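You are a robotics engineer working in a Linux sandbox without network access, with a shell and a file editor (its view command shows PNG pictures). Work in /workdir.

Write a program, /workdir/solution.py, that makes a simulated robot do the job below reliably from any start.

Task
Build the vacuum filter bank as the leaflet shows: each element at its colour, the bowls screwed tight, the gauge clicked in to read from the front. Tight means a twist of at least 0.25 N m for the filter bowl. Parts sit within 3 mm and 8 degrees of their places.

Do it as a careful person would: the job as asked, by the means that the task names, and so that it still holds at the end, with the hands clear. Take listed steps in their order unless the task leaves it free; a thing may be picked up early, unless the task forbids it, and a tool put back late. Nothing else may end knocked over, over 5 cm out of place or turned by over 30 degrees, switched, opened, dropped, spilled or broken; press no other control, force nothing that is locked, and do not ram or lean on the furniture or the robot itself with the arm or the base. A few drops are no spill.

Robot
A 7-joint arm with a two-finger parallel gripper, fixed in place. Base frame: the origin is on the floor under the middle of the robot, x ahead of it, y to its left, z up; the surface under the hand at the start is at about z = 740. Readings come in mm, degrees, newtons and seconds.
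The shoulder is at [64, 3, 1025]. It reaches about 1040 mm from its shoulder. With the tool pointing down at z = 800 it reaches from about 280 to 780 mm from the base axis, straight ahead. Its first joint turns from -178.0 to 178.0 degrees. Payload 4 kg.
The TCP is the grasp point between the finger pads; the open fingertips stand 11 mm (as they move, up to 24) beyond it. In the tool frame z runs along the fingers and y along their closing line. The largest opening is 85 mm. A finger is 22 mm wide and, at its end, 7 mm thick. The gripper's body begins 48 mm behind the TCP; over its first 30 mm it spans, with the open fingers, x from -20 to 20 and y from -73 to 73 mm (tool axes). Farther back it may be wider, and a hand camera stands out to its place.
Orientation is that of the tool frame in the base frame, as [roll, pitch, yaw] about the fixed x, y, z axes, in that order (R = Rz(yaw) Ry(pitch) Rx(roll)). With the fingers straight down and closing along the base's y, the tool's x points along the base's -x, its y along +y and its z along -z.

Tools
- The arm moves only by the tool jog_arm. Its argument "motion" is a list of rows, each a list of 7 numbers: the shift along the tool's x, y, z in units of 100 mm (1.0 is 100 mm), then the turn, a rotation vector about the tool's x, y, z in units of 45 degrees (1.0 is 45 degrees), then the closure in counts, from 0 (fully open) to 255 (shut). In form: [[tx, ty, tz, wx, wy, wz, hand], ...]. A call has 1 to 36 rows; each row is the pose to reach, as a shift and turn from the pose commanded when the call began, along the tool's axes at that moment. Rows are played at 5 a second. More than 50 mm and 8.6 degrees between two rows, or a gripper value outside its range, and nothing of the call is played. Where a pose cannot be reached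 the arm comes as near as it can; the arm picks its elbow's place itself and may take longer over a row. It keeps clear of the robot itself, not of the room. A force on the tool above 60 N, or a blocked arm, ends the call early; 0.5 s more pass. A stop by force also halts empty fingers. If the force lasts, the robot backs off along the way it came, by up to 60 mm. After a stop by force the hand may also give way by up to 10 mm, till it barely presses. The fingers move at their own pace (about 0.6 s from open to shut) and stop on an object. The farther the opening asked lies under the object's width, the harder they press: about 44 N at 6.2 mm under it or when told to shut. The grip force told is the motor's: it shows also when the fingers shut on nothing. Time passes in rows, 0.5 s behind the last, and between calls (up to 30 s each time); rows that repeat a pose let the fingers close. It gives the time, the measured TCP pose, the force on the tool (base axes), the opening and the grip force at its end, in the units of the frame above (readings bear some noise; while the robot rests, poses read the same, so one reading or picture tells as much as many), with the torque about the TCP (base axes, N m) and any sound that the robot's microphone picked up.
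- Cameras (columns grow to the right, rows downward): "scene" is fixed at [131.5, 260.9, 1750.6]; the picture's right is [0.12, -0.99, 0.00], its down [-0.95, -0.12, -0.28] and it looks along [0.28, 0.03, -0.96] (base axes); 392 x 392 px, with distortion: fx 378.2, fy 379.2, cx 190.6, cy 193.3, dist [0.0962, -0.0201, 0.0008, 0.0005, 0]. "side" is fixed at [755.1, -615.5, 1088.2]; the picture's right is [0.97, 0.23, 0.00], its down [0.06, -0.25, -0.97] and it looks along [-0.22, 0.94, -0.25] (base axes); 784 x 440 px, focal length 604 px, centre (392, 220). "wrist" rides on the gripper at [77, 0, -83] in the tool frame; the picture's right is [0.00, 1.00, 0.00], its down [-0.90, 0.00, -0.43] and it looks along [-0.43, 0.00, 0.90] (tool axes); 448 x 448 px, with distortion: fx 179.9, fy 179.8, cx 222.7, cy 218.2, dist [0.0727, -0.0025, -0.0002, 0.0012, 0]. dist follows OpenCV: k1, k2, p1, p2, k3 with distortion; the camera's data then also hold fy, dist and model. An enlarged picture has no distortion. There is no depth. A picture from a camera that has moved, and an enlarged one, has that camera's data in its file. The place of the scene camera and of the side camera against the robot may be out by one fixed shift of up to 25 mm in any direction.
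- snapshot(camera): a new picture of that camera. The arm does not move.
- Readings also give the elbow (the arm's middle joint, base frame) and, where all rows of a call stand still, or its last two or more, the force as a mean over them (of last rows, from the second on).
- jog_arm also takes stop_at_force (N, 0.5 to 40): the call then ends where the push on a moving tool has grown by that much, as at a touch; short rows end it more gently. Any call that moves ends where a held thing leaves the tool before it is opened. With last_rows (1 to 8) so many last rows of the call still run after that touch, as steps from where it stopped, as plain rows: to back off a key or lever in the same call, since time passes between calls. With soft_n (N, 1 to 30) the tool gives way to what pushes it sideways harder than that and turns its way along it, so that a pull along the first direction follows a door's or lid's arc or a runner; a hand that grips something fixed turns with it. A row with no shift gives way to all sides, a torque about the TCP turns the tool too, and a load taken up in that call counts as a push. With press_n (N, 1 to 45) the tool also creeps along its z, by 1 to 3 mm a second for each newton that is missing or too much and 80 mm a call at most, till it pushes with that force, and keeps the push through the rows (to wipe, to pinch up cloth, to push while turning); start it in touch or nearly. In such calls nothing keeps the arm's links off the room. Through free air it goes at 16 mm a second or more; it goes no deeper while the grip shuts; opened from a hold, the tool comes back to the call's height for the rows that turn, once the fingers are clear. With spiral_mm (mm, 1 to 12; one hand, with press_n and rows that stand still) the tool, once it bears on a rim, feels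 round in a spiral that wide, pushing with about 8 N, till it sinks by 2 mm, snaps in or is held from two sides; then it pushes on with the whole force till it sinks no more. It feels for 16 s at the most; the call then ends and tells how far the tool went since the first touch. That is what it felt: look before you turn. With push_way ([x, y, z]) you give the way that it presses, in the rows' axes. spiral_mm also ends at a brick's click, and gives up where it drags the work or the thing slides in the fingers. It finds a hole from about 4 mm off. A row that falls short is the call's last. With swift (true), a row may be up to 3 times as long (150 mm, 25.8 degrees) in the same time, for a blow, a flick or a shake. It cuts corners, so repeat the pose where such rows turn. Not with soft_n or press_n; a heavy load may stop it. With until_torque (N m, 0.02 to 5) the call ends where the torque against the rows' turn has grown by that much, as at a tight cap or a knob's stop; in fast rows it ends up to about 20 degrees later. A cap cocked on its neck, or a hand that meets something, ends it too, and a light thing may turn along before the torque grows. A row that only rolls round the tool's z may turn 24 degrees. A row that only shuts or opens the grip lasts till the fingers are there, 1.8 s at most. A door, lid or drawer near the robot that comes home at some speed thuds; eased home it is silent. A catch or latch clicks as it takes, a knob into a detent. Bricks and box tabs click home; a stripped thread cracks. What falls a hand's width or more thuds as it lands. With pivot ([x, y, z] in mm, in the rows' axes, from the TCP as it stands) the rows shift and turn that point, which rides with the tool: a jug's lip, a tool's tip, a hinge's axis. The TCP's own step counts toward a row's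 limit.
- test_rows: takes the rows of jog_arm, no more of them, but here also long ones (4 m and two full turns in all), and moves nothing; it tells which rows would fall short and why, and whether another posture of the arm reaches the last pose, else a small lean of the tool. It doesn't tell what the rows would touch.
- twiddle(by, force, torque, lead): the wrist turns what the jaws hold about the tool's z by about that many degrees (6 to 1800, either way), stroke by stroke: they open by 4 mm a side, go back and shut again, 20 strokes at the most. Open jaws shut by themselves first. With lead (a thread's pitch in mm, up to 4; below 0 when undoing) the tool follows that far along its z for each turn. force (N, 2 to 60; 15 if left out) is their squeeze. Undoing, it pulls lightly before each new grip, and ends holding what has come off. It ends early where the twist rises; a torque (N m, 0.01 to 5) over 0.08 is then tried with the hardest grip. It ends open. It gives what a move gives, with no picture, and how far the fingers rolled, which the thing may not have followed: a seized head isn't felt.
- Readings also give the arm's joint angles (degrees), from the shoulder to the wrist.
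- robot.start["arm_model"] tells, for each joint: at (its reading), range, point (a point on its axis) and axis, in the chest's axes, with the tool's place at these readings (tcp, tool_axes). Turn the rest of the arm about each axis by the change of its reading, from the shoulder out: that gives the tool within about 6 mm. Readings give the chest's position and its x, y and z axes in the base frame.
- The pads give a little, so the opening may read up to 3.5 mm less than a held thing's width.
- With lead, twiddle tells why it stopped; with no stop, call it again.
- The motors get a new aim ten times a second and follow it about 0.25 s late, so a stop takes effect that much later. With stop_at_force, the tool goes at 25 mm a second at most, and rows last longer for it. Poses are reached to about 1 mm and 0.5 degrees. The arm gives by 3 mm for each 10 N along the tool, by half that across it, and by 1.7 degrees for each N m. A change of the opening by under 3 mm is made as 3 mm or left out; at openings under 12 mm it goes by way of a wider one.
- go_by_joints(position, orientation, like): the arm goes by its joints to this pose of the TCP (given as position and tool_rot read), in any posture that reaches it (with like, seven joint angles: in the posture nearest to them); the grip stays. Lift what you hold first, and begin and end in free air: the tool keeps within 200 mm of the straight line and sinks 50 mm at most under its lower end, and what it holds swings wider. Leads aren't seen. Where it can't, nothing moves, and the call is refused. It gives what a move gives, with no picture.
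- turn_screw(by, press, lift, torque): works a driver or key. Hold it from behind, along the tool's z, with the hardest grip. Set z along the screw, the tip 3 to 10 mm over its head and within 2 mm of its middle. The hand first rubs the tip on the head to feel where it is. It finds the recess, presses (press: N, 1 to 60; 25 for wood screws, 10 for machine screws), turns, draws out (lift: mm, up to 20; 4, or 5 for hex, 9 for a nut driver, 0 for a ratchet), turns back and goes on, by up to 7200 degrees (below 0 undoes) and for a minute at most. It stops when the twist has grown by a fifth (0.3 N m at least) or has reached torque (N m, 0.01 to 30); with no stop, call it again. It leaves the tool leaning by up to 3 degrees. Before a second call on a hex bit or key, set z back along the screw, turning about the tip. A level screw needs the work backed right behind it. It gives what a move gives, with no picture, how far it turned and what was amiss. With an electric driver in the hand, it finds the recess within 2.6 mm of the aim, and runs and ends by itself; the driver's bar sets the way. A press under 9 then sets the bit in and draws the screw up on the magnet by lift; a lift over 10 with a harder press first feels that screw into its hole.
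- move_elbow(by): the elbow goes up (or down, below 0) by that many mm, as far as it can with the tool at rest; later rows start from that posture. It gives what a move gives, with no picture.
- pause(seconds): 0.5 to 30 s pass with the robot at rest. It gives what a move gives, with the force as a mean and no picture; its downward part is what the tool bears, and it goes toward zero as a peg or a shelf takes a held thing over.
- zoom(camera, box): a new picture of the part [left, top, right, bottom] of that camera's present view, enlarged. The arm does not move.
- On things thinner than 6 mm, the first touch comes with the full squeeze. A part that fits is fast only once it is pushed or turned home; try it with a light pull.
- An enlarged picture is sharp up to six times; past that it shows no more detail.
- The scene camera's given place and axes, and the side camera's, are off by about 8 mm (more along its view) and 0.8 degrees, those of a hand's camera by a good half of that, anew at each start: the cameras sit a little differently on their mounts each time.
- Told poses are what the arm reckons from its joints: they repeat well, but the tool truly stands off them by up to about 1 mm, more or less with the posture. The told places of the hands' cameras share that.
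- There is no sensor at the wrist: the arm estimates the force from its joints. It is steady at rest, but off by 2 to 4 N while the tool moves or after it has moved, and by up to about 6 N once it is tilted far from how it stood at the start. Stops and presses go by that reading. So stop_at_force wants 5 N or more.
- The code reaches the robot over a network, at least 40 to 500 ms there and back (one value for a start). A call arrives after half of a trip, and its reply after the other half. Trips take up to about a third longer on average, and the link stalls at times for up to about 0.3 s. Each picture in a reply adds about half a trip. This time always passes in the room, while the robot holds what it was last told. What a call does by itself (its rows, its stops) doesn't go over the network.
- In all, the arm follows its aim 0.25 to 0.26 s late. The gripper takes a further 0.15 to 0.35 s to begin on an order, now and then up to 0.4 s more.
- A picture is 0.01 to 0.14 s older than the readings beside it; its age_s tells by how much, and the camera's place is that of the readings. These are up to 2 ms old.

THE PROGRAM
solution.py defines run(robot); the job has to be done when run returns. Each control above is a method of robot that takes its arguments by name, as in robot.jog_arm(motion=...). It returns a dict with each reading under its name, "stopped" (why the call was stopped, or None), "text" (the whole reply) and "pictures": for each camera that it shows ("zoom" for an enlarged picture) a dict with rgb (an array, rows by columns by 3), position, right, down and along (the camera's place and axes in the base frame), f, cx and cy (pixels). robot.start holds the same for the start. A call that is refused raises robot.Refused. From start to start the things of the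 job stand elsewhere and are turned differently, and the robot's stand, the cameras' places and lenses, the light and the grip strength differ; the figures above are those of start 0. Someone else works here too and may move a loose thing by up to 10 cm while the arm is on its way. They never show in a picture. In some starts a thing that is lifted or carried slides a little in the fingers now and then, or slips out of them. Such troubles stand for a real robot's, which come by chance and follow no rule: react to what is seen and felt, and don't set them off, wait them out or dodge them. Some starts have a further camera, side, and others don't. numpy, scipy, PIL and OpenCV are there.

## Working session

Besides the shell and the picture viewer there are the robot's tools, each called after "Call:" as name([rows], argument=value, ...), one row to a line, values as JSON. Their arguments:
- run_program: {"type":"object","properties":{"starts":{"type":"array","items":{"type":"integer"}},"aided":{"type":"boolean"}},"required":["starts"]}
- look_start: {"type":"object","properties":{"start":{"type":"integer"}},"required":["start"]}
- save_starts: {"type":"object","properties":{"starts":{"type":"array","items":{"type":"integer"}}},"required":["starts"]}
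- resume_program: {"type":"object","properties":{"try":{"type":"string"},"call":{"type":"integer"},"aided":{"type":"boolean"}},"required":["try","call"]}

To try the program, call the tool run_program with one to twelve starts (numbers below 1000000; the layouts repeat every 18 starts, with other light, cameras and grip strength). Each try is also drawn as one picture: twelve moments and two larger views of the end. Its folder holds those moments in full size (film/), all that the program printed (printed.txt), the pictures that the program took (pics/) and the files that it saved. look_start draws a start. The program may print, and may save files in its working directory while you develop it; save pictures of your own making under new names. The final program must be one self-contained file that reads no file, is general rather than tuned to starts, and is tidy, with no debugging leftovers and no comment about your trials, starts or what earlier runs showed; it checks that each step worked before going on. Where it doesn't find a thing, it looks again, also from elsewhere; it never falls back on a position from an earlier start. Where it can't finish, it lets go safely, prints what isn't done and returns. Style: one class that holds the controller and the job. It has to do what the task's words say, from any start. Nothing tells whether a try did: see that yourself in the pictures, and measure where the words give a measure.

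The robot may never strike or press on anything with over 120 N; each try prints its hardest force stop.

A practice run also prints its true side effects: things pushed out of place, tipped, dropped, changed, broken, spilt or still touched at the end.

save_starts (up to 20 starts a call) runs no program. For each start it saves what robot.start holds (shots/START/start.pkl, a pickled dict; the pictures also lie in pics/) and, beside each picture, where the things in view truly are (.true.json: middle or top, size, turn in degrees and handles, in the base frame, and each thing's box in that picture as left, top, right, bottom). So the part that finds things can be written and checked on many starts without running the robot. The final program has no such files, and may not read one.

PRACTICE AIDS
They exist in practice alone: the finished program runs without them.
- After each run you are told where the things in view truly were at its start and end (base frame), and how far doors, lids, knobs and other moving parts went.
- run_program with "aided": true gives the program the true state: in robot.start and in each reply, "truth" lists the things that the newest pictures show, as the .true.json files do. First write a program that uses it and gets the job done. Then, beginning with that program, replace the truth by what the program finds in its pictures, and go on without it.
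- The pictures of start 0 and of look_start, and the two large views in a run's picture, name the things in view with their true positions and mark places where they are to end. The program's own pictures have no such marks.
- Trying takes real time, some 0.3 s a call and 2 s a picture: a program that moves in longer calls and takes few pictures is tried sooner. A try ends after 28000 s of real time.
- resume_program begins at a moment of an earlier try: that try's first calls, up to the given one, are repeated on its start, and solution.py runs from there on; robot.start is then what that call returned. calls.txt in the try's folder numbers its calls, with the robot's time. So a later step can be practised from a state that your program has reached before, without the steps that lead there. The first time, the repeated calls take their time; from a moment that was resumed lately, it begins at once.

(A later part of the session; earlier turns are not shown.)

```bash
cd /workdir && cat src/80_handle.py
```

```text
    # ------------------------------------------------------------ taking and setting down

    def room(self, poses, openings, part):
        """The gap round the hand in these poses; fixed things, whose places are sure, may come nearer."""
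        balls = np.concatenate([hand_balls(round(opening)) for opening in openings])
        fixed = clearance(balls, poses, self.surroundings() + self.fixtures(), 4.0) - 0.3
        return min(clearance(balls, poses, self.leaflet + self.standing(part), 10.0) - 1.5, 3.0 * fixed)

    def plan_grip(self, part):
        """The best grip for a part, or None: along its axis if it can go to its seat so, else one to set it up by."""
        kind, styles, grips = part.kind, grips_for(part.kind), []
        ends = [np.eye(4), kind.other_way] if kind.either_way else [np.eye(4)]
        spins = [turn(z=heading(part.pose[2, :3]) + spin) for spin in range(0, 360, 15)]
        for spin, end, (style, grip) in itertools.product(spins, ends, enumerate(styles)):
            grip = Record(**{**vars(grip), "pose": spin @ end @ grip.pose, "direct": grip.lean == 0, "style": style})
            tool = part.pose @ grip.pose
            if slant(tool) > STEEPEST or abs(tool[2, 1]) > (0.8 if grip.direct else 0.52):
                continue
            if grip.direct and kind is GAUGE:
                grip.direct = part.dial_read and self.seating(part, grip, inverse(grip.pose), SOCKET) is not None
            if not grip.direct:
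                grip.cost += 12.0 + (grip.lean / 50) ** 2 if grip.lean < STEEPEST else 24.0 + ((grip.lean - 90) / 50) ** 2
                grip.cost += 20.0 * tool[2, 1] ** 2
            grip.cost += (slant(tool) / 40) ** 2
            grips.append(grip)
        tools = [part.pose @ grip.pose for grip in grips]

        @functools.lru_cache(maxsize=None)
        def can_set_down(style):
            return self.staging(part, styles[style], facing_hand(kind, inverse(styles[style].pose))) is not None

        def room(k):
            grip, opening = grips[k], grips[k].width + grips[k].play
            way = [tools[k] @ shift(z=-back) for back in (grip.slack, 15, 30, 50, APPROACH)] + [shift(z=40) @ tools[k]]
            gap = self.room(way[:1], [opening, grip.width], part)
            if gap <= 0 or (kind is not RING and clearance(hand_balls(round(opening)), way[:1], [(kind.shape, part.pose)]) < 1):
                return 0.0
            gap = min(gap, self.room(way[1:], [opening], part))
            return gap if gap > 0 and (grip.direct or can_set_down(grip.style)) else 0.0

        strain = postures(self.arm, [tool @ shift(z=-APPROACH) for tool in tools])[1]
        k = self.easiest(tools, [grip.cost for grip in grips] + 0.3 * strain, room)
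        return None if k is None else grips[k]

    def make_way(self, part):
        """Set aside the loose neighbour that keeps the hand from a part; if there is none, forget the part."""
        known = self.parts
        gaps = [(clearance(part.kind.balls, [part.pose], [(other.kind.shape, other.pose)], 80.0), other) for other in known
                if other is not part and not other.placed and other.kind is not RING]
        near = [other for gap, other in sorted(gaps, key=lambda pair: pair[0]) if gap < 80.0]
        self.parts = [other for other in known if not any(other is neighbour for neighbour in near)]
        helps = bool(near) and self.plan_grip(part) is not None
        self.parts = known
        for other in near if helps else ():
            grip = self.plan_grip(other)
            if grip is not None:
                self.crowded.append(middle_of(part.kind, part.pose))
                self.pick(other, grip)
                self.set_down()
                return
        self.forget(part)
        raise RuntimeError(f"no way to take the {part.kind.name}")

    def pick(self, part, grip):
        """Take a part and lift it clear."""
        kind = part.kind
        self.opening = grip.width + grip.play
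        self.travel(part.pose @ grip.pose @ shift(z=-APPROACH))
        self.confirm(part, self.zoom(middle_of(kind, part.pose), kind.size + 65.0))
        grasp = part.pose @ grip.pose
        self.around = self.opening
        if self.feel(grasp @ shift(z=-22.0)) or self.feel(grasp):
            self.shunned.append(grasp)
            self.forget(part)
            raise RuntimeError(f"the hand met something on its way to the {kind.name}")
        self.set_jaws(grip.width - SQUEEZE)
        if abs(self.width - grip.width + 1.0) > 4.0:
            self.shunned.append(grasp)
            self.forget(part)
            raise RuntimeError(f"the jaws did not shut on the {kind.name}")
        self.note_hold(part, grip)
        self.held, self.around = part, None
        if self.feel(shift(z=25.0) @ self.tool, force=15.0):
            raise RuntimeError(f"the {kind.name} did not come up")

    def note_hold(self, part, grip):
        """Measure how a part sits in the shut jaws while it still rests at its known height."""
        kind = part.kind
        view = self.zoom(middle_of(kind, part.pose), HOLD_VIEW)
        centring = middle_of(kind, inverse(grip.pose))[1] - middle_of(kind, inverse(view.tool) @ part.pose)[1]
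        T = shift(*(centring * view.tool[:3, 1])) @ part.pose
        T = fit(kind.shape, T, [view], (1, 1, 0.02, 0.02, 0.02, 0.02), (1.5, 1, 0.7, 0.5), self.blockers(but=part))
        part.grip, part.in_hand = grip, facing_hand(kind, inverse(view.tool) @ T)

    def confirm(self, part, view):
        """Refine a part's place by a view from the hand's way to it; if it is no longer there, forget it."""
        kind, blockers = part.kind, self.blockers(but=part)
        spread = (2, 2, 0.02, 0.02, 0.02, 0.02 if abs(part.pose[2, 2]) > 0.99 else 2)
        T = fit(kind.shape, part.pose, [view], spread, (2, 1.5, 1, 0.7, 0.6), blockers, kind.middle)
        if part_support(kind, T, view, blockers(view)) < max(0.35, 0.5 * part.support):
            self.forget(part)
            raise RuntimeError(f"the {kind.name} is not where it was")
        part.pose = T

    def check_hold(self, view):
        """Measure how the held part sits in the jaws, between which it may have slid or swung."""
        part, kind = self.held, self.held.kind
        view = Record(**{**vars(view), "camera": self.mount, "hand": (view.hand[0], np.eye(4))})
        fingers, pads = [view.hand], np.array([0.0, 0.0, tip_reach(part.grip.width) - 6.0])
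        down, results = view.tool[:3, :3].T @ -UP * (1, 0, 1), []
        for spread, swings, doubt in RING_SLIPS if kind is RING else SLIPS:
            for slide, swing in itertools.product((0, 3, 7, 12), swings):
                T = shift(*(pads + slide * down)) @ turn(y=swing) @ shift(*-pads) @ part.in_hand
                T = fit(kind.shape, T, [view], spread, (2.5, 1.5, 1, 0.7, 0.5), lambda _: fingers, apply(inverse(T), pads))
                results.append((part_support(kind, T, view, fingers, 0.35) - doubt - 0.03 * bool(slide or swing), T))
        support, T = max(results, key=lambda result: result[0])
        if support < 0.35:
            raise RuntimeError(f"the {kind.name} is not seen in the hand")
        dial = read_dial(T, view) if kind is GAUGE else None
        part.in_hand = T if dial is None else dial
        return support

    def seating(self, part, grip, in_hand, station):
        """The best tool pose that has a held part at its seat on the manifold, or None."""
        kind, home = part.kind, self.manifold @ seat_of(part.kind, station)
        tools = [home @ turn(z=spin) @ inverse(in_hand) for spin in ([0] if kind is GAUGE else range(0, 360, 15))]
        aside = [np.linalg.norm((apply(tool, self.mount[:3, 3]) - apply(self.site(), (0, -60, 0)))[:2]) / 60
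                 for tool in tools]
        k = self.easiest(tools, aside, lambda k: self.room(
            [shift(z=grip.short + up) @ tools[k] @ shift(z=-grip.slack) for up in (3, 20, 45)], [grip.width + grip.play], part))
        return None if k is None else tools[k]

    def free_spots(self, part, radius):
        """Level spots in easy reach, among the fixed things, with room for a part and the fingers; the best first."""
        corners = np.concatenate([apply(T, [(x, y, 0) for x in shape.bounds[:, 0] for y in shape.bounds[:, 1]])
                                  for shape, T in self.fixtures()] + [[T[:3, 3]] for _, T in self.leaflet])
        known = cv2.convexHull(corners[:, :2].astype(np.float32))
        spots = apply(self.site(), list(itertools.product(range(-465, 466, 15), range(-165, 181, 15), [0])))
        rims = spots[:, None] + circle_points(0, 0, radius + 8.0, 0, 12)
        heights = ground(rims.reshape(-1, 3), self.fixtures()).reshape(len(spots), -1)
        spots[:, 2], reach = heights[:, 0], np.linalg.norm((spots - self.arm.shoulder)[:, :2], axis=1)
        gaps = np.min([shape_distance(shape, apply(inverse(T), spots + 6.0 * UP)) - radius + 20.0 * (things is self.fittings)
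                       for things in (self.fittings, self.leaflet + self.standing(part) + [(MANIFOLD, self.manifold)])
                       for shape, T in things], axis=0)
        free = (np.ptp(heights, axis=1) < 0.5) & (spots[:, 2] < TABLE_Z + 10) & (np.abs(reach - 500) < 165) & (gaps > 28)
        costs = ((reach - 500) / 120) ** 2 + 40.0 / gaps.clip(1, 60) + np.linalg.norm(spots - part.pose[:3, 3], axis=1) / 250
        chosen = []
        for k in np.flatnonzero(free)[np.argsort(costs[free])]:
            if (len(chosen) < 25 and cv2.pointPolygonTest(known, spots[k, :2], True) > radius / 2
                    and all(np.linalg.norm(spots[k] - spot) > 35.0 for spot, _ in chosen)
                    and all(np.linalg.norm((spots[k] - spot)[:2]) > 70.0 for spot in self.crowded)):
                chosen.append((spots[k], costs[k]))
        return chosen

    def staging(self, part, grip, in_hand):
        """The best tool pose that sets a held part down within easy reach, or None.

        The part is stood up if the grip allows it, else laid so that its top does not point away from the robot.
        """
        kind = part.kind
        lying = angle_between(in_hand[:3, 2], -UP) > STEEPEST + 6
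        base = presenting(kind, in_hand, lying)
        choices = list(itertools.product(self.free_spots(part, max(kind.width, kind.height * lying) / 2), range(0, 360, 20)))
        tools = [shift(*spot) @ turn(z=spin) @ base for (spot, _), spin in choices]
        if not tools:
            return None

        def room(k):
            way = [shift(z=up) @ tools[k] for up in (0, 30, 60)] + [tools[k] @ shift(z=-back) for back in (25, 50)]
            return self.room(way, [grip.width + grip.play], part)

        outward = np.array([(tool @ in_hand)[:3, 2] @ unit(tool[:3, 3] - self.arm.shoulder) for tool in tools])
        k = self.easiest(tools, [cost for (_, cost), _ in choices] + 6.0 * lying * np.maximum(outward, 0.0), room)
        return None if k is None else tools[k]

    def set_down(self):
        """Set the held part on a free spot, and find it there."""
        part, kind = self.held, self.held.kind
        tool = self.staging(part, part.grip, part.in_hand)
        if tool is None:
            raise RuntimeError(f"no place to set the {kind.name} down")
        self.travel(shift(z=75.0) @ tool)
        planned = tool @ part.in_hand
        self.check_hold(self.zoom(apply(self.tool, middle_of(kind, part.in_hand)), HOLD_VIEW))
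        tool = planned @ turn(z=heading((inverse(planned) @ tool @ part.in_hand)[:3, 0])) @ inverse(part.in_hand)
        self.move(shift(z=72.0) @ tool)
        if self.feel(shift(z=9.0) @ tool, step=5.0):
            self.crowded.append(planned[:3, 3])
            raise RuntimeError(f"something is in the way of setting the {kind.name} down")
        self.feel(shift(z=-4.0) @ tool, force=6.0, step=1.5)
        self.let_go()
        self.forget(part)
        return self.examine(kind, middle_of(kind, planned))

    def leave(self, station=None):
        """Count the held part as standing where the hand has it, or as placed at a station."""
        part, self.held = self.held, None
        part.pose = self.tool @ part.in_hand
        if station is not None:
            part.pose, part.placed, part.station = self.manifold @ seat_of(part.kind, station), True, station

    def let_go(self, station=None):
        """Open the jaws and draw the fingers back."""
        part = self.held
        self.leave(station)
        self.set_jaws(part.grip.width + part.grip.play)
        self.move(self.tool @ shift(z=-50.0), step=12.0)
```

```bash
cd /workdir && cat src/85_fit.py
```

```text
    # ------------------------------------------------------------ fitting parts

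    def move_manifold(self, T):
        """Take a new pose for the manifold; the parts on it go along."""
        for part in self.parts:
            if part.placed:
                part.pose = T @ inverse(self.manifold) @ part.pose
        self.manifold = T

    def in_view(self, view, but=None):
        """The hand, what it holds and the parts, as they may hide things in a view."""
        held = [(self.held.kind.shape, view.tool @ self.held.in_hand)] if self.held else []
        return [view.hand] + held + self.standing(but)

    def track_manifold(self, view):
        """Refine the manifold's pose by a close view."""
        blockers = self.in_view(view)
        T = fit(MANIFOLD, self.manifold, [view], (2, 2, 1.5, 0.01, 0.01, 0.5), (4, 3, 2, 1.5, 1, 0.7, 0.6), lambda _: blockers)
        match = match_edges(MANIFOLD, T, view, blockers, 0.6)
        support = 0.0 if match is None else float(np.mean(match.weights))
        self.manifold_lost = support < 0.55
        if self.manifold_lost:
            raise RuntimeError("the manifold is not where it was")
        self.move_manifold(T)
        return support

    def regain_manifold(self):
        """Find the manifold anew, near where it stood."""
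        for lean, spin in (((0, 0), 0), ((0, -20), 60), ((0, -20), -60)):
            view = self.look(apply(self.manifold, (0, 0, BAR_TOP)), 480.0, 330.0, lean, spin)
            T = find_manifold(view, 0.4)
            if T is not None:
                self.move_manifold(T)
                self.track_manifold(self.look(apply(T, (0, 0, BAR_TOP)), 290.0, 240.0))
                return
        raise RuntimeError("the manifold is not to be seen")

    def measure(self, part, view):
        """The pose of a part on the manifold, as a view shows it; None if it is not at its seat."""
        kind, blockers = part.kind, self.in_view(view, but=part) + [(MANIFOLD, self.manifold)] * (part.kind is RING)
        home = self.manifold @ seat_of(kind, part.station)
        poses = [fit(kind.shape, shift(z=rise) @ home, [view], (0.3, 0.3, 3, 2, 2, 0.01), (1.5, 1, 0.7, 0.5), lambda _: blockers)
                 for rise in (0, 2.5, 5)]
        supports = [part_support(kind, T, view, blockers) for T in poses]
        T = poses[int(np.argmax(supports - np.array([0, 0.04, 0.04])))]
        return T if max(supports) > 0.38 and at_home(kind, home, T) else None

    def inspect(self, part):
        """Look at a part that the hand has just let go of; tells whether it is at its seat."""
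        view = self.zoom(middle_of(part.kind, part.pose), HOLD_VIEW)
        self.track_manifold(view)
        return self.measure(part, view) is not None

    def verify(self, part):
        """Whether a placed part is at its seat, and the gauge reads from the front, seen from up to three sides."""
        for lean in ((0, -20), (25, -10), (-25, -10)):
            view = self.look(middle_of(part.kind, part.pose), HOLD_VIEW, 220.0, lean)
            self.track_manifold(view)
            T = self.measure(part, view)
            if T is not None and part.kind is GAUGE:
                T = read_dial(T, view)
            if T is not None and abs(heading((inverse(self.manifold) @ T)[:3, 0])) < 8.0:
                return True
        return False

    def line_up(self, station):
        """Bring the held part over its seat, by sight; gives the tool pose that has it home."""
        part, kind = self.held, self.held.kind
        seat, lift = seat_of(kind, station), shift(z=kind.hover - kind.seat)
        tool = self.seating(part, part.grip, part.in_hand, station)
        if tool is None:
            raise RuntimeError(f"no room to put the {kind.name} in")
        self.travel(shift(z=max(kind.hover, CARRY_Z - TABLE_Z) - kind.seat) @ tool)
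        for _ in range(4):
            view = self.zoom(apply(self.tool, middle_of(kind, part.in_hand)), HOLD_VIEW)
            self.check_hold(view)
            self.track_manifold(view)
            home, held = self.manifold @ seat, view.tool @ part.in_hand
            if kind is ELEMENT:
                home = shift(*self.tube_offset(station, view)) @ home
            if kind is not GAUGE:
                home = home @ turn(z=heading((inverse(home) @ held)[:3, 0]))
            off, swing = twist_of(inverse(lift @ home) @ held)
            if np.hypot(*off[:2]) < 3.0 and np.linalg.norm(swing) < 1.5 and abs(off[2]) < 5.0:
                return shift(*(home[:3, 3] - held[:3, 3])) @ self.tool
            self.move(lift @ home @ inverse(part.in_hand))
        raise RuntimeError(f"the {kind.name} does not keep its place in the hand")

    def tube_offset(self, station, view):
        """How far the top of a station's core tube, which has some play, stands off the spigot's axis."""
        tube = self.fitted(TUBE, station)
        T = self.measure(tube, view)
        if T is None and self.held.mishaps < 2:
            tube.done = False
            raise RuntimeError("the core tube is not seen on its spigot")
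        return np.zeros(2) if T is None else (apply(T, TUBE.height * UP) - tube.pose[:3, 3])[:2]

    def lower(self, tool):
        """Lower the held part over or into its mate, searching for the hole where it lands on the rim."""
        kind = self.held.kind
        rim = kind.entry - kind.seat

        def height():
            return self.tool[2, 3] - tool[2, 3]

        def sink(force):
            return self.feel(shift(z=-2.5 - height()) @ self.tool, force, 2.0)

        self.move(shift(z=kind.hover - kind.seat - 5.0) @ tool)
        if self.feel(shift(z=rim + 5.0) @ tool, step=5.0):
            raise RuntimeError(f"the {kind.name} met something over its seat")
        for count, offset in enumerate(PECKS if kind is ELEMENT else PECKS[:2]):
            if count:
                self.move(shift(*offset, rim + 3.5) @ tool)
            sink(6.0)
            if kind.lands < height() < rim - 5.0:
                sink(12.0)
            elif height() > kind.lands and kind is not ELEMENT:
                self.play([self.tool] * 2, press_n=5.0, spiral_mm=4.0)
                if kind.lands < height() < rim - 2.0:
                    sink(8.0)
            if height() <= kind.lands:
                return
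            if height() < rim - 1.0:
                self.move(shift(z=rim + 3.5 - height()) @ self.tool, step=10.0)
        raise RuntimeError(f"the {kind.name} does not go in")

    def ease_off(self):
        """Stop leaning on what the tool has pushed."""
        if self.reply["force"][2] > 5.0:
            self.play([shift(z=GIVE * self.reply["force"][2]) @ self.tool] * 2)

    def insert(self, station):
        """Put the held part onto its seat and let go of it; the hand stays round a bowl."""
        part, kind = self.held, self.held.kind
        tool, self.heard = self.line_up(station), ""
        if kind is RING:
            self.move(shift(z=RING.hover - RING.seat - 5.0) @ tool)
            self.feel(shift(z=part.grip.short) @ tool, step=3.5)
        else:
            self.lower(tool)
            if kind is GAUGE:
                self.feel(shift(z=-2.5 - GIVE * CLICK_FORCE) @ self.tool, CLICK_FORCE, 1.0)
            self.ease_off()
        if kind is BOWL:
            self.leave(station)
            self.around, part.turned = BOWL.width + JAW_PLAY, 0.0
        else:
            self.let_go(station)

    def hover_over(self, part):
        """Bring the hand back over a placed part, as it stood when it had let go of it."""
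        tool = self.seating(part, part.grip, part.in_hand, part.station)
        if tool is None:
            raise RuntimeError(f"no room over the {part.kind.name}")
        self.travel(shift(z=part.grip.short + 55.0) @ tool)
        self.track_manifold(self.zoom(middle_of(part.kind, part.pose), HOLD_VIEW))

    def press(self, part, opening, force, roll=0.0):
        """Push a part home with the tips of the fingers on two sides of its top, the hand rolled by that much."""
        top = apply(part.pose, part.kind.height * UP)
        tool = shift(*top) @ shift(z=tip_reach(opening)) @ turn(z=heading(self.tool[:3, 0]) + roll) @ POINT_DOWN
        self.opening = opening
        self.move(shift(z=45.0) @ tool)
        self.move(shift(z=24.0) @ tool)
        self.feel(shift(z=-2.0 - GIVE * force) @ tool, force, 2.5)
        self.ease_off()
        self.move(shift(z=50.0) @ tool)

    def secure_ring(self, ring):
        """Press a ring down onto the shoulder of its boss, if need be crosswise too."""
        for roll in (0.0, -90.0):
            self.press(ring, RING_PRESS_OPENING, 10.0, roll * np.sign(self.reply["joint angles"][6]))
            if self.inspect(ring):
                return True
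        return self.verify(ring)

    def secure_gauge(self, gauge):
        """Push the gauge on till it has clicked."""
        for force in (34.0, 40.0):
            if "snap" not in self.heard:
                self.press(gauge, GAUGE_PRESS_OPENING, force)
        return "snap" in self.heard and (self.inspect(gauge) or self.verify(gauge))

    def regrip(self, bowl, spin):
        """Open, roll the hand back to a spin and take the bowl anew."""
        height = bowl_grip_height(bowl.turned)
        bearing, wrist = stance(self.arm, bowl.pose)[0], self.reply["joint angles"][6]
        now = wrist + wrap(stance(self.arm, self.tool)[5] - wrist)
        way = [shift(*apply(bowl.pose, height * UP)) @ turn(z=bearing + angle) @ POINT_DOWN
               for angle in np.linspace(now, spin, 2 + int(abs(spin - now) / 22.0))]
        self.set_jaws(BOWL.width + JAW_PLAY)
        if self.play(way + way[-1:], swift=True):
            raise RuntimeError("the hand cannot roll back round the bowl")
        self.set_jaws(BOWL.width - SQUEEZE)

    def twist(self, bowl, by, step):
        """Turn the gripped bowl clockwise, pressing it down so that the manifold stays put.

        Gives how far it turned and whether the twist stopped it.
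        """
        start, centre = self.tool, bowl.pose[:3, 3]
        way = [shift(*centre) @ turn(z=-angle) @ shift(*-centre) @ start
               for angle in np.linspace(0, by, 1 + math.ceil(by / step))[1:]]
        stop = self.play(way, press_n=BOWL_PRESS, until_torque=BOWL_TORQUE)
        if stop and "torque" not in stop:
            raise RuntimeError(f"the hand cannot turn the bowl ({stop})")
        return (heading(start[:3, 0]) - heading(self.tool[:3, 0]) + 30.0) % 360.0 - 30.0, bool(stop)

    def screw_down(self, bowl):
        """Screw a bowl on, slowly toward the end; tells whether it has come to withstand the twist twice."""
        left, held_firm = 0.0, False
        while bowl.turned < THREAD_TURN + 2 * STROKE:
            if left < 30.0:
                self.regrip(bowl, STROKE / 2)
                left = STROKE
            elif held_firm:
                self.set_jaws(BOWL.width + 4.0)
                self.set_jaws(BOWL.width - SQUEEZE)
            easy = THREAD_TURN - 100.0 - bowl.turned
            by, step = (min(left, easy), 8.0) if easy > 20.0 and not held_firm else (min(left, 100.0), 3.0)
            angle, stopped = self.twist(bowl, by, step)
            if stopped and held_firm and angle < 12.0:
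                return True
            bowl.turned, left, held_firm = bowl.turned + angle, left - angle, stopped
        return False

    def secure_bowl(self, bowl):
        """Screw a bowl tight; one that jams early is taken off again."""
        if self.around is None:
            self.around = BOWL.width + JAW_PLAY
            self.set_jaws(self.around)
            if self.feel(shift(*apply(bowl.pose, bowl_grip_height(bowl.turned) * UP) - self.tool[:3, 3]) @ self.tool):
                raise RuntimeError("the hand does not go round the filter bowl")
        tight = self.screw_down(bowl)
        if tight and bowl.turned < THREAD_TURN - 360.0:
            self.note(self.robot.twiddle(by=-(bowl.turned + 360.0), force=40.0, lead=-THREAD_PITCH))
            if self.width < BOWL.width + 2.0:
                bowl.placed, bowl.station, self.held, self.around = False, None, bowl, None
                raise RuntimeError("the filter bowl has jammed on its thread")
            tight = False
        self.set_jaws(BOWL.width + JAW_PLAY)
        self.move(shift(z=55.0) @ self.tool, step=12.0)
        self.around = None
        return tight

    def secure(self, part):
        """With the hand at a placed part: make it fast, if it needs that; tells whether it is home."""
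        if part.kind in (TUBE, ELEMENT):
            return self.inspect(part) or self.verify(part)
        return (self.secure_ring if part.kind is RING else self.secure_bowl if part.kind is BOWL else self.secure_gauge)(part)
```

```bash
cd /workdir && cat src/75_scene.py src/90_run.py
```

```text
    # ------------------------------------------------------------ the fixed things

    def locate_manifold(self):
        """Look round from high up till the manifold is found."""
        first = np.clip(stance(self.arm, self.tool)[0], -45.0, 45.0)
        for bearing, distance in [(first, 400.0), *itertools.product((10, 42, -25, -60), (420.0, 500.0))]:
            self.move(stance_pose(self.arm, bearing, distance, SAFE_Z), step=42.0)
            guess = find_manifold(self.snapshot(), 0.45)
            if guess is not None:
                bearing, distance = stance(self.arm, guess)[:2]
                self.move(stance_pose(self.arm, bearing, np.clip(distance - 60.0, 330.0, 520.0), SAFE_Z), step=42.0)
                self.manifold = find_manifold(self.zoom(guess[:3, 3], 440.0), 0.55)
                if self.manifold is not None:
                    return
        raise RuntimeError("the manifold is not to be seen")

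    def calibrate_camera(self):
        """View the manifold from all round, to learn how the hand camera truly sits and what the labels' colours are."""
        views, poses = [], []
        for lean, spin in (((0, 0), 0), ((0, -32), 0), ((0, -10), 90), ((30, 0), 80), ((-30, 0), -80), ((0, -10), -90)):
            view = self.look(apply(self.manifold, (0, 0, BAR_TOP)), 290.0, 240.0, lean, spin)
            T = fit(MANIFOLD, self.manifold, [view], (10, 10, 12, 1, 1, 2), (8, 6, 4, 3, 2, 1.5, 1), lambda v: [v.hand])
            if edge_support(MANIFOLD, T, view, [view.hand]) < 0.5:
                T = find_manifold(view, 0.55)
            if T is not None:
                views.append(view)
                poses.append(T)
        if len(views) < 4:
            raise RuntimeError("the manifold is not seen well enough")
        level = shift(*self.manifold[:2, 3], TABLE_Z) @ turn(z=heading(self.manifold[:3, 0]))
        self.camera_seat, self.manifold = calibrate(views, poses, level, lambda v: [v.hand])
        self.mount = self.mount @ self.camera_seat
        self.labels = np.median([label_colours(view, self.manifold) for view in views], axis=0)

    def calibrate_jaws(self):
        """Look at the fingers, to learn how far to the side of the told TCP they truly meet."""
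        self.set_jaws(40.0)
        view = self.zoom(self.tool[:3, 3], 90.0)
        view.camera = self.mount
        T = fit(finger_sides(self.width), np.eye(4), [view], (2, 3, 0.01, 0.01, 0.01, 0.01), (2.5, 1.5, 1, 0.7, 0.5))
        if edge_support(finger_sides(self.width), T, view) < 0.5:
            raise RuntimeError("the fingers are not seen well enough")
        self.jaws = self.jaws @ shift(y=T[1, 3])
        self.mount = shift(y=-T[1, 3]) @ self.mount
        self.note(self.reply)

    def locate_leaflet(self):
        """Find the leaflet, which stands tall enough to be in the hand's way."""
        site, found = self.site(), [(0.4, None)]
        for x in (0, -250, 250):
            view = self.look(apply(site, (x, 240, 60)), 620.0, 470.0, (0, -28))
            yaws = heading(site[:3, 0]) + np.arange(-45, 46, 3)
            found += find_level(LEAFLET, view, level_places(view, 5), yaws, LEAFLET_LEAN)
            support, T = max(found, key=lambda result: result[0])
            self.leaflet = [] if T is None else [(LEAFLET, T)]
            if support > 0.55:
                return support

    def note_board(self, view):
        """Add a parts board that the view shows, if it is a new one."""
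        view = blanked(view, self.leaflet + [(MANIFOLD, self.manifold)])
        yaws = heading(self.site()[:3, 0]) + np.arange(-45, 46, 3)
        for support, T in find_level(BOARD, view, level_places(view, 6), yaws)[:1]:
            if support > 0.62 and all(np.linalg.norm(T[:3, 3] - known[:3, 3]) > 200 for _, known in self.boards):
                has_stands = edge_support(RING_STANDS, T, view, [view.hand], 1.5) > 0.45
                self.boards.append((BOARD, T))
                self.fittings.append((RING_STANDS if has_stands else GAUGE_BLOCK, T))

    # ------------------------------------------------------------ the parts

    def lacking(self, kind):
        return (1 if kind is GAUGE else len(STATIONS)) - sum(part.kind is kind for part in self.parts)

    def forget(self, part):
        """Strike a part from the known ones; the search for it will begin where it last was."""
        self.parts = [other for other in self.parts if other is not part]
        self.astray = np.array([*middle_of(part.kind, part.pose)[:2], TABLE_Z])

    def in_the_way(self, kind, but=None):
        """The known things that a loose part of that kind cannot reach into."""
        fittings = [(shape, T) for shape, T in self.fittings if not (kind is GAUGE and shape is GAUGE_BLOCK)]
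        return fittings + [(MANIFOLD, self.manifold)] + self.standing(but)

    def without_known(self, view, kind, on_fixtures):
        """The view with what is known already left out; a ring may lie right on a fixed thing."""
        known = self.standing() if kind is RING or on_fixtures else self.in_the_way(kind)
        return blanked(view, [view.hand] + [(BOARD_RIM, T) for _, T in self.boards] + self.leaflet + known)

    def blockers(self, but=None):
        """A function that gives, for a view, all that may hide a part in it."""
        return lambda view: [view.hand, (MANIFOLD, self.manifold)] + self.fittings + self.standing(but)

    def survey(self, thorough=False):
        """Look over the table till no part is lacking, first where one has gone astray."""
        rounds = [apply(self.site(), [(x, y, 0) for x, y in spots]) for spots in SURVEY_SPOTS]
        if self.astray is not None:
            rounds, self.astray, thorough = [[self.astray]] + rounds, None, True
        for spots in rounds:
            if not any(map(self.lacking, KINDS)):
                return
            views = []
            for spot in spots:
                self.persist(lambda: views.append(self.look(spot, 440.0, 380.0, (0, -8))), tries=2)
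            for view in views:
                if len(self.boards) < 2:
                    self.note_board(view)
                self.recheck(view)
            tried = {kind.name: [] for kind in KINDS}
            for rule, kind in itertools.product([(0.42, 7, False), (0.3, 2, False)] + [(0.45, 2, True)] * thorough, KINDS):
                self.collect(kind, views, tried[kind.name], *rule)

    def recheck(self, view):
        """Examine anew the loose parts that a wide view ought to show and does not."""
        for part in [part for part in self.parts if not part.placed and part is not self.held]:
            kind, blockers = part.kind, self.blockers(but=part)(view) + self.leaflet
            T = fit(kind.shape, part.pose, [view], (1.5, 1.5, 0.01, 0.01, 0.01, 0.01), (2.5, 1.5), lambda _: blockers)
            if visible_edges(kind.shape, T, view, blockers)[2] > 0.6 and part_support(kind, T, view, blockers) < 0.36:
                self.forget(part)
                self.persist(self.examine, kind, middle_of(kind, part.pose))

    def collect(self, kind, views, tried, least, most, on_fixtures):
        """Examine up to so many sightings of a kind in wide views, the likeliest first, till none of it is lacking."""
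        if not self.lacking(kind):
            return
        sightings = [(support, middle_of(kind, T)) for view in views for support, T in
                     find_parts(kind, self.without_known(view, kind, on_fixtures), self.fixtures(), self.labels)]
        for support, middle in sorted(sightings, key=lambda sighting: -sighting[0]):
            taken = tried + [middle_of(part.kind, part.pose) for part in self.parts if not part.placed]
            if support < least or not self.lacking(kind) or not most:
                break
            if self.on_bench(middle) and all(np.linalg.norm((middle - other)[:2]) > 0.4 * kind.width + 8 for other in taken):
                tried.append(middle)
                most -= 1
                self.persist(self.examine, kind, middle, tries=2)

    def on_bench(self, point):
        local = apply(inverse(self.bench()), point)[:2]
        return np.all(local > BENCH[0]) and np.all(local < BENCH[1])

    def examine(self, kind, middle):
        """Look closely from two sides; a part of that kind that is there joins the known ones.  Gives it, or None."""
        size, blockers = kind.size + 65.0, self.blockers()
        first = self.look(middle, size, 215.0, (22, -12))
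        alike = [(kind.shape, part.pose) for part in self.parts if part.kind is kind]
        sightings = find_parts(kind, blanked(first, self.leaflet + alike), self.fixtures(), self.labels, middle, 30.0)[:5]
        if not sightings or sightings[0][0] < 0.35:
            return None
        views = [first, self.look(middle_of(kind, sightings[0][1]), size, 215.0, (-22, -12))]
        solid = self.boards + self.in_the_way(kind)
        fits = [settle(kind, at_true_height(kind, T, views, blockers), views, blockers) for _, T in sightings]
        T, support = max(((T, support * (clearance(kind.balls, [T], solid) > -3.0)) for T, support in fits),
                         key=lambda result: result[1])
        colours = [part_colour(kind, T, view, blockers(view)) for view in views]
        if support < 0.45 or not all(right_colour(kind, colour, self.labels) for colour in colours):
            return None
        part = Record(kind=kind, pose=T, support=support, placed=False, done=False, station=None, dial_read=False, mishaps=0)
        if kind is ELEMENT:
            part.station = station_for(np.mean(colours, axis=0), self.labels)
            if part.station is None or any(other.kind is kind and other.station == part.station for other in self.parts):
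                return None
        if kind is GAUGE:
            readings = [reading for reading in (read_dial(T, view) for view in views) if reading is not None]
            if readings:
                part.pose, part.dial_read = readings[0], True
            elif T[2, 2] > 0.9:
                return None
        for station in range(len(STATIONS)) if kind in (RING, TUBE, ELEMENT) else ():
            if part.station in (None, station) and at_home(kind, self.manifold @ seat_of(kind, station), T):
                part.placed, part.done, part.station = True, True, station
        self.parts.append(part)
        return part

    # ------------------------------------------------------------ the whole job

    def fitted(self, kind, station):
        return next((part for part in self.parts if part.placed and part.kind is kind and part.station == station), None)

    def open_seats(self):
        """The seats still to fill, as (kind, station), in the leaflet's order."""
        return [(kind, station) for kind in KINDS for station in ([SOCKET] if kind is GAUGE else range(len(STATIONS)))
                if not (self.fitted(kind, station) and self.fitted(kind, station).done)]

    def candidates(self, kind, station):
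        """The loose parts that suit a seat, the handiest first."""
        return sorted((part for part in self.parts if not part.placed and part.kind is kind and part.station in (None, station)),
                      key=lambda part: (part.mishaps, part.pose[2, 2] < 0.99))

    def seek(self, kind, station):
        """A loose part for a seat, or None if it turns out to be filled.

        What has gone astray is looked for first; if that does not help, all loose things are looked for anew.
        """
        if self.astray is not None or not self.candidates(kind, station):
            self.survey()
        if not self.candidates(kind, station) and not self.fitted(kind, station):
            self.parts, self.boards, self.fittings = [part for part in self.parts if part.placed], [], []
            self.survey(thorough=True)
        if self.fitted(kind, station):
            return None
        if not self.candidates(kind, station):
            raise RuntimeError(f"no {kind.name} is to be seen")
        return self.candidates(kind, station)[0]

    def fetch(self, kind, station):
        """Get a part for a seat into the hand, along its axis; one that lies or is far off is set up first."""
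        part = self.held
        if part and (part.mishaps > 1 or not part.grip.direct or not any(part is p for p in self.candidates(kind, station))):
            self.set_down()
        part = self.held
        for _ in range(6):
            part = part or self.seek(kind, station)
            if self.held or not part:
                return
            part.mishaps += 1
            grip = self.plan_grip(part)
            if grip is None:
                self.make_way(part)
                continue
            self.pick(part, grip)
            part.mishaps = 0
            if not grip.direct:
                part = self.set_down()
        if not self.held:
            raise RuntimeError(f"the {kind.name} does not come to stand within reach")

    def install(self, kind, station):
        """Fill a seat, or go on with the part that is on it."""
        if self.manifold_lost:
            self.regain_manifold()
        part = self.fitted(kind, station)
        if part and kind in (TUBE, ELEMENT):
            part.done = self.verify(part)
        elif part:
            self.hover_over(part)
            part.done = self.secure(part)
        else:
            self.fetch(kind, station)
            part = self.held
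            if not part:
                return
            part.mishaps += 1
            self.insert(station)
            part.done = self.secure(part)
        if not part.done:
            self.forget(part)
            raise RuntimeError(f"the {kind.name} is not home")

    def recover(self):
        """After a step has failed: draw the hand back, and straighten the arm where it could not reach."""
        cramped = "out of reach" in self.reply["text"]
        if self.around is not None:
            opening, self.around = self.around, None
            self.set_jaws(opening)
            self.play(pace([self.tool, self.tool @ shift(z=-60.0)], 12.0))
        rise = CARRY_Z - apply(self.tool, self.bulk()[:, :3])[:, 2].min()
        if rise > 1.0:
            self.play(pace([self.tool, within_reach(self.arm, shift(z=rise) @ self.tool)], 12.0))
        if cramped:
            self.unfold()

    def persist(self, step, *arguments, tries=1):
        """Try a step; each time it fails, say why and get ready to try again.  Tells whether it worked."""
        for _ in range(tries):
            try:
                step(*arguments)
                return True
            except (RuntimeError, self.robot.Refused) as trouble:
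                print(f"trouble: {trouble}")
            try:
                self.recover()
            except (RuntimeError, self.robot.Refused) as trouble:
                print(f"trouble in backing off: {trouble}")
        return False

    def review(self):
        """Look over the finished bank; what is not at its seat counts as not done."""
        for part in self.parts:
            if part.kind in (BOWL, GAUGE) and part.done:
                part.done = self.verify(part)

    def build(self):
        """Do the job; gives the seats that are left open."""
        for step in (self.unfold, self.locate_manifold, self.calibrate_camera, self.calibrate_jaws, self.locate_leaflet):
            if not self.persist(step, tries=3):
                return self.open_seats()
        self.survey()
        failures = collections.Counter()
        while self.open_seats():
            kind = self.open_seats()[0][0]
            station = min((station for other, station in self.open_seats() if other is kind),
                          key=lambda station: failures[kind.name, station] // 3)
            if failures[kind.name, station] >= PATIENCE:
                return self.open_seats()
            self.persist(self.install, kind, station)
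            failures[kind.name, station] += 1
        self.persist(self.review)
        return self.open_seats()

    def finish(self):
        """Put down what the hand still holds, and take it clear of the work."""
        if self.held and not self.persist(self.set_down) and self.held:
            self.persist(self.drop_off)
        self.persist(lambda: self.move(within_reach(self.arm, shift(z=max(SAFE_Z - 100.0 - self.tool[2, 3], 1.0)) @ self.tool)))

    def drop_off(self):
        """Let the held part down on whatever is under it."""
        self.feel(shift(z=TABLE_Z - self.tool[2, 3]) @ self.tool, 6.0, 3.0)
        self.let_go()


def run(robot):
    builder = FilterBankBuilder(robot)
    undone = builder.build()
    builder.finish()
    for kind, station in undone:
        print(f"not done: the {kind.name}" + ("" if kind is GAUGE else f" of station {station + 1}"))
    if not undone:
        print("the filter bank is built")
```

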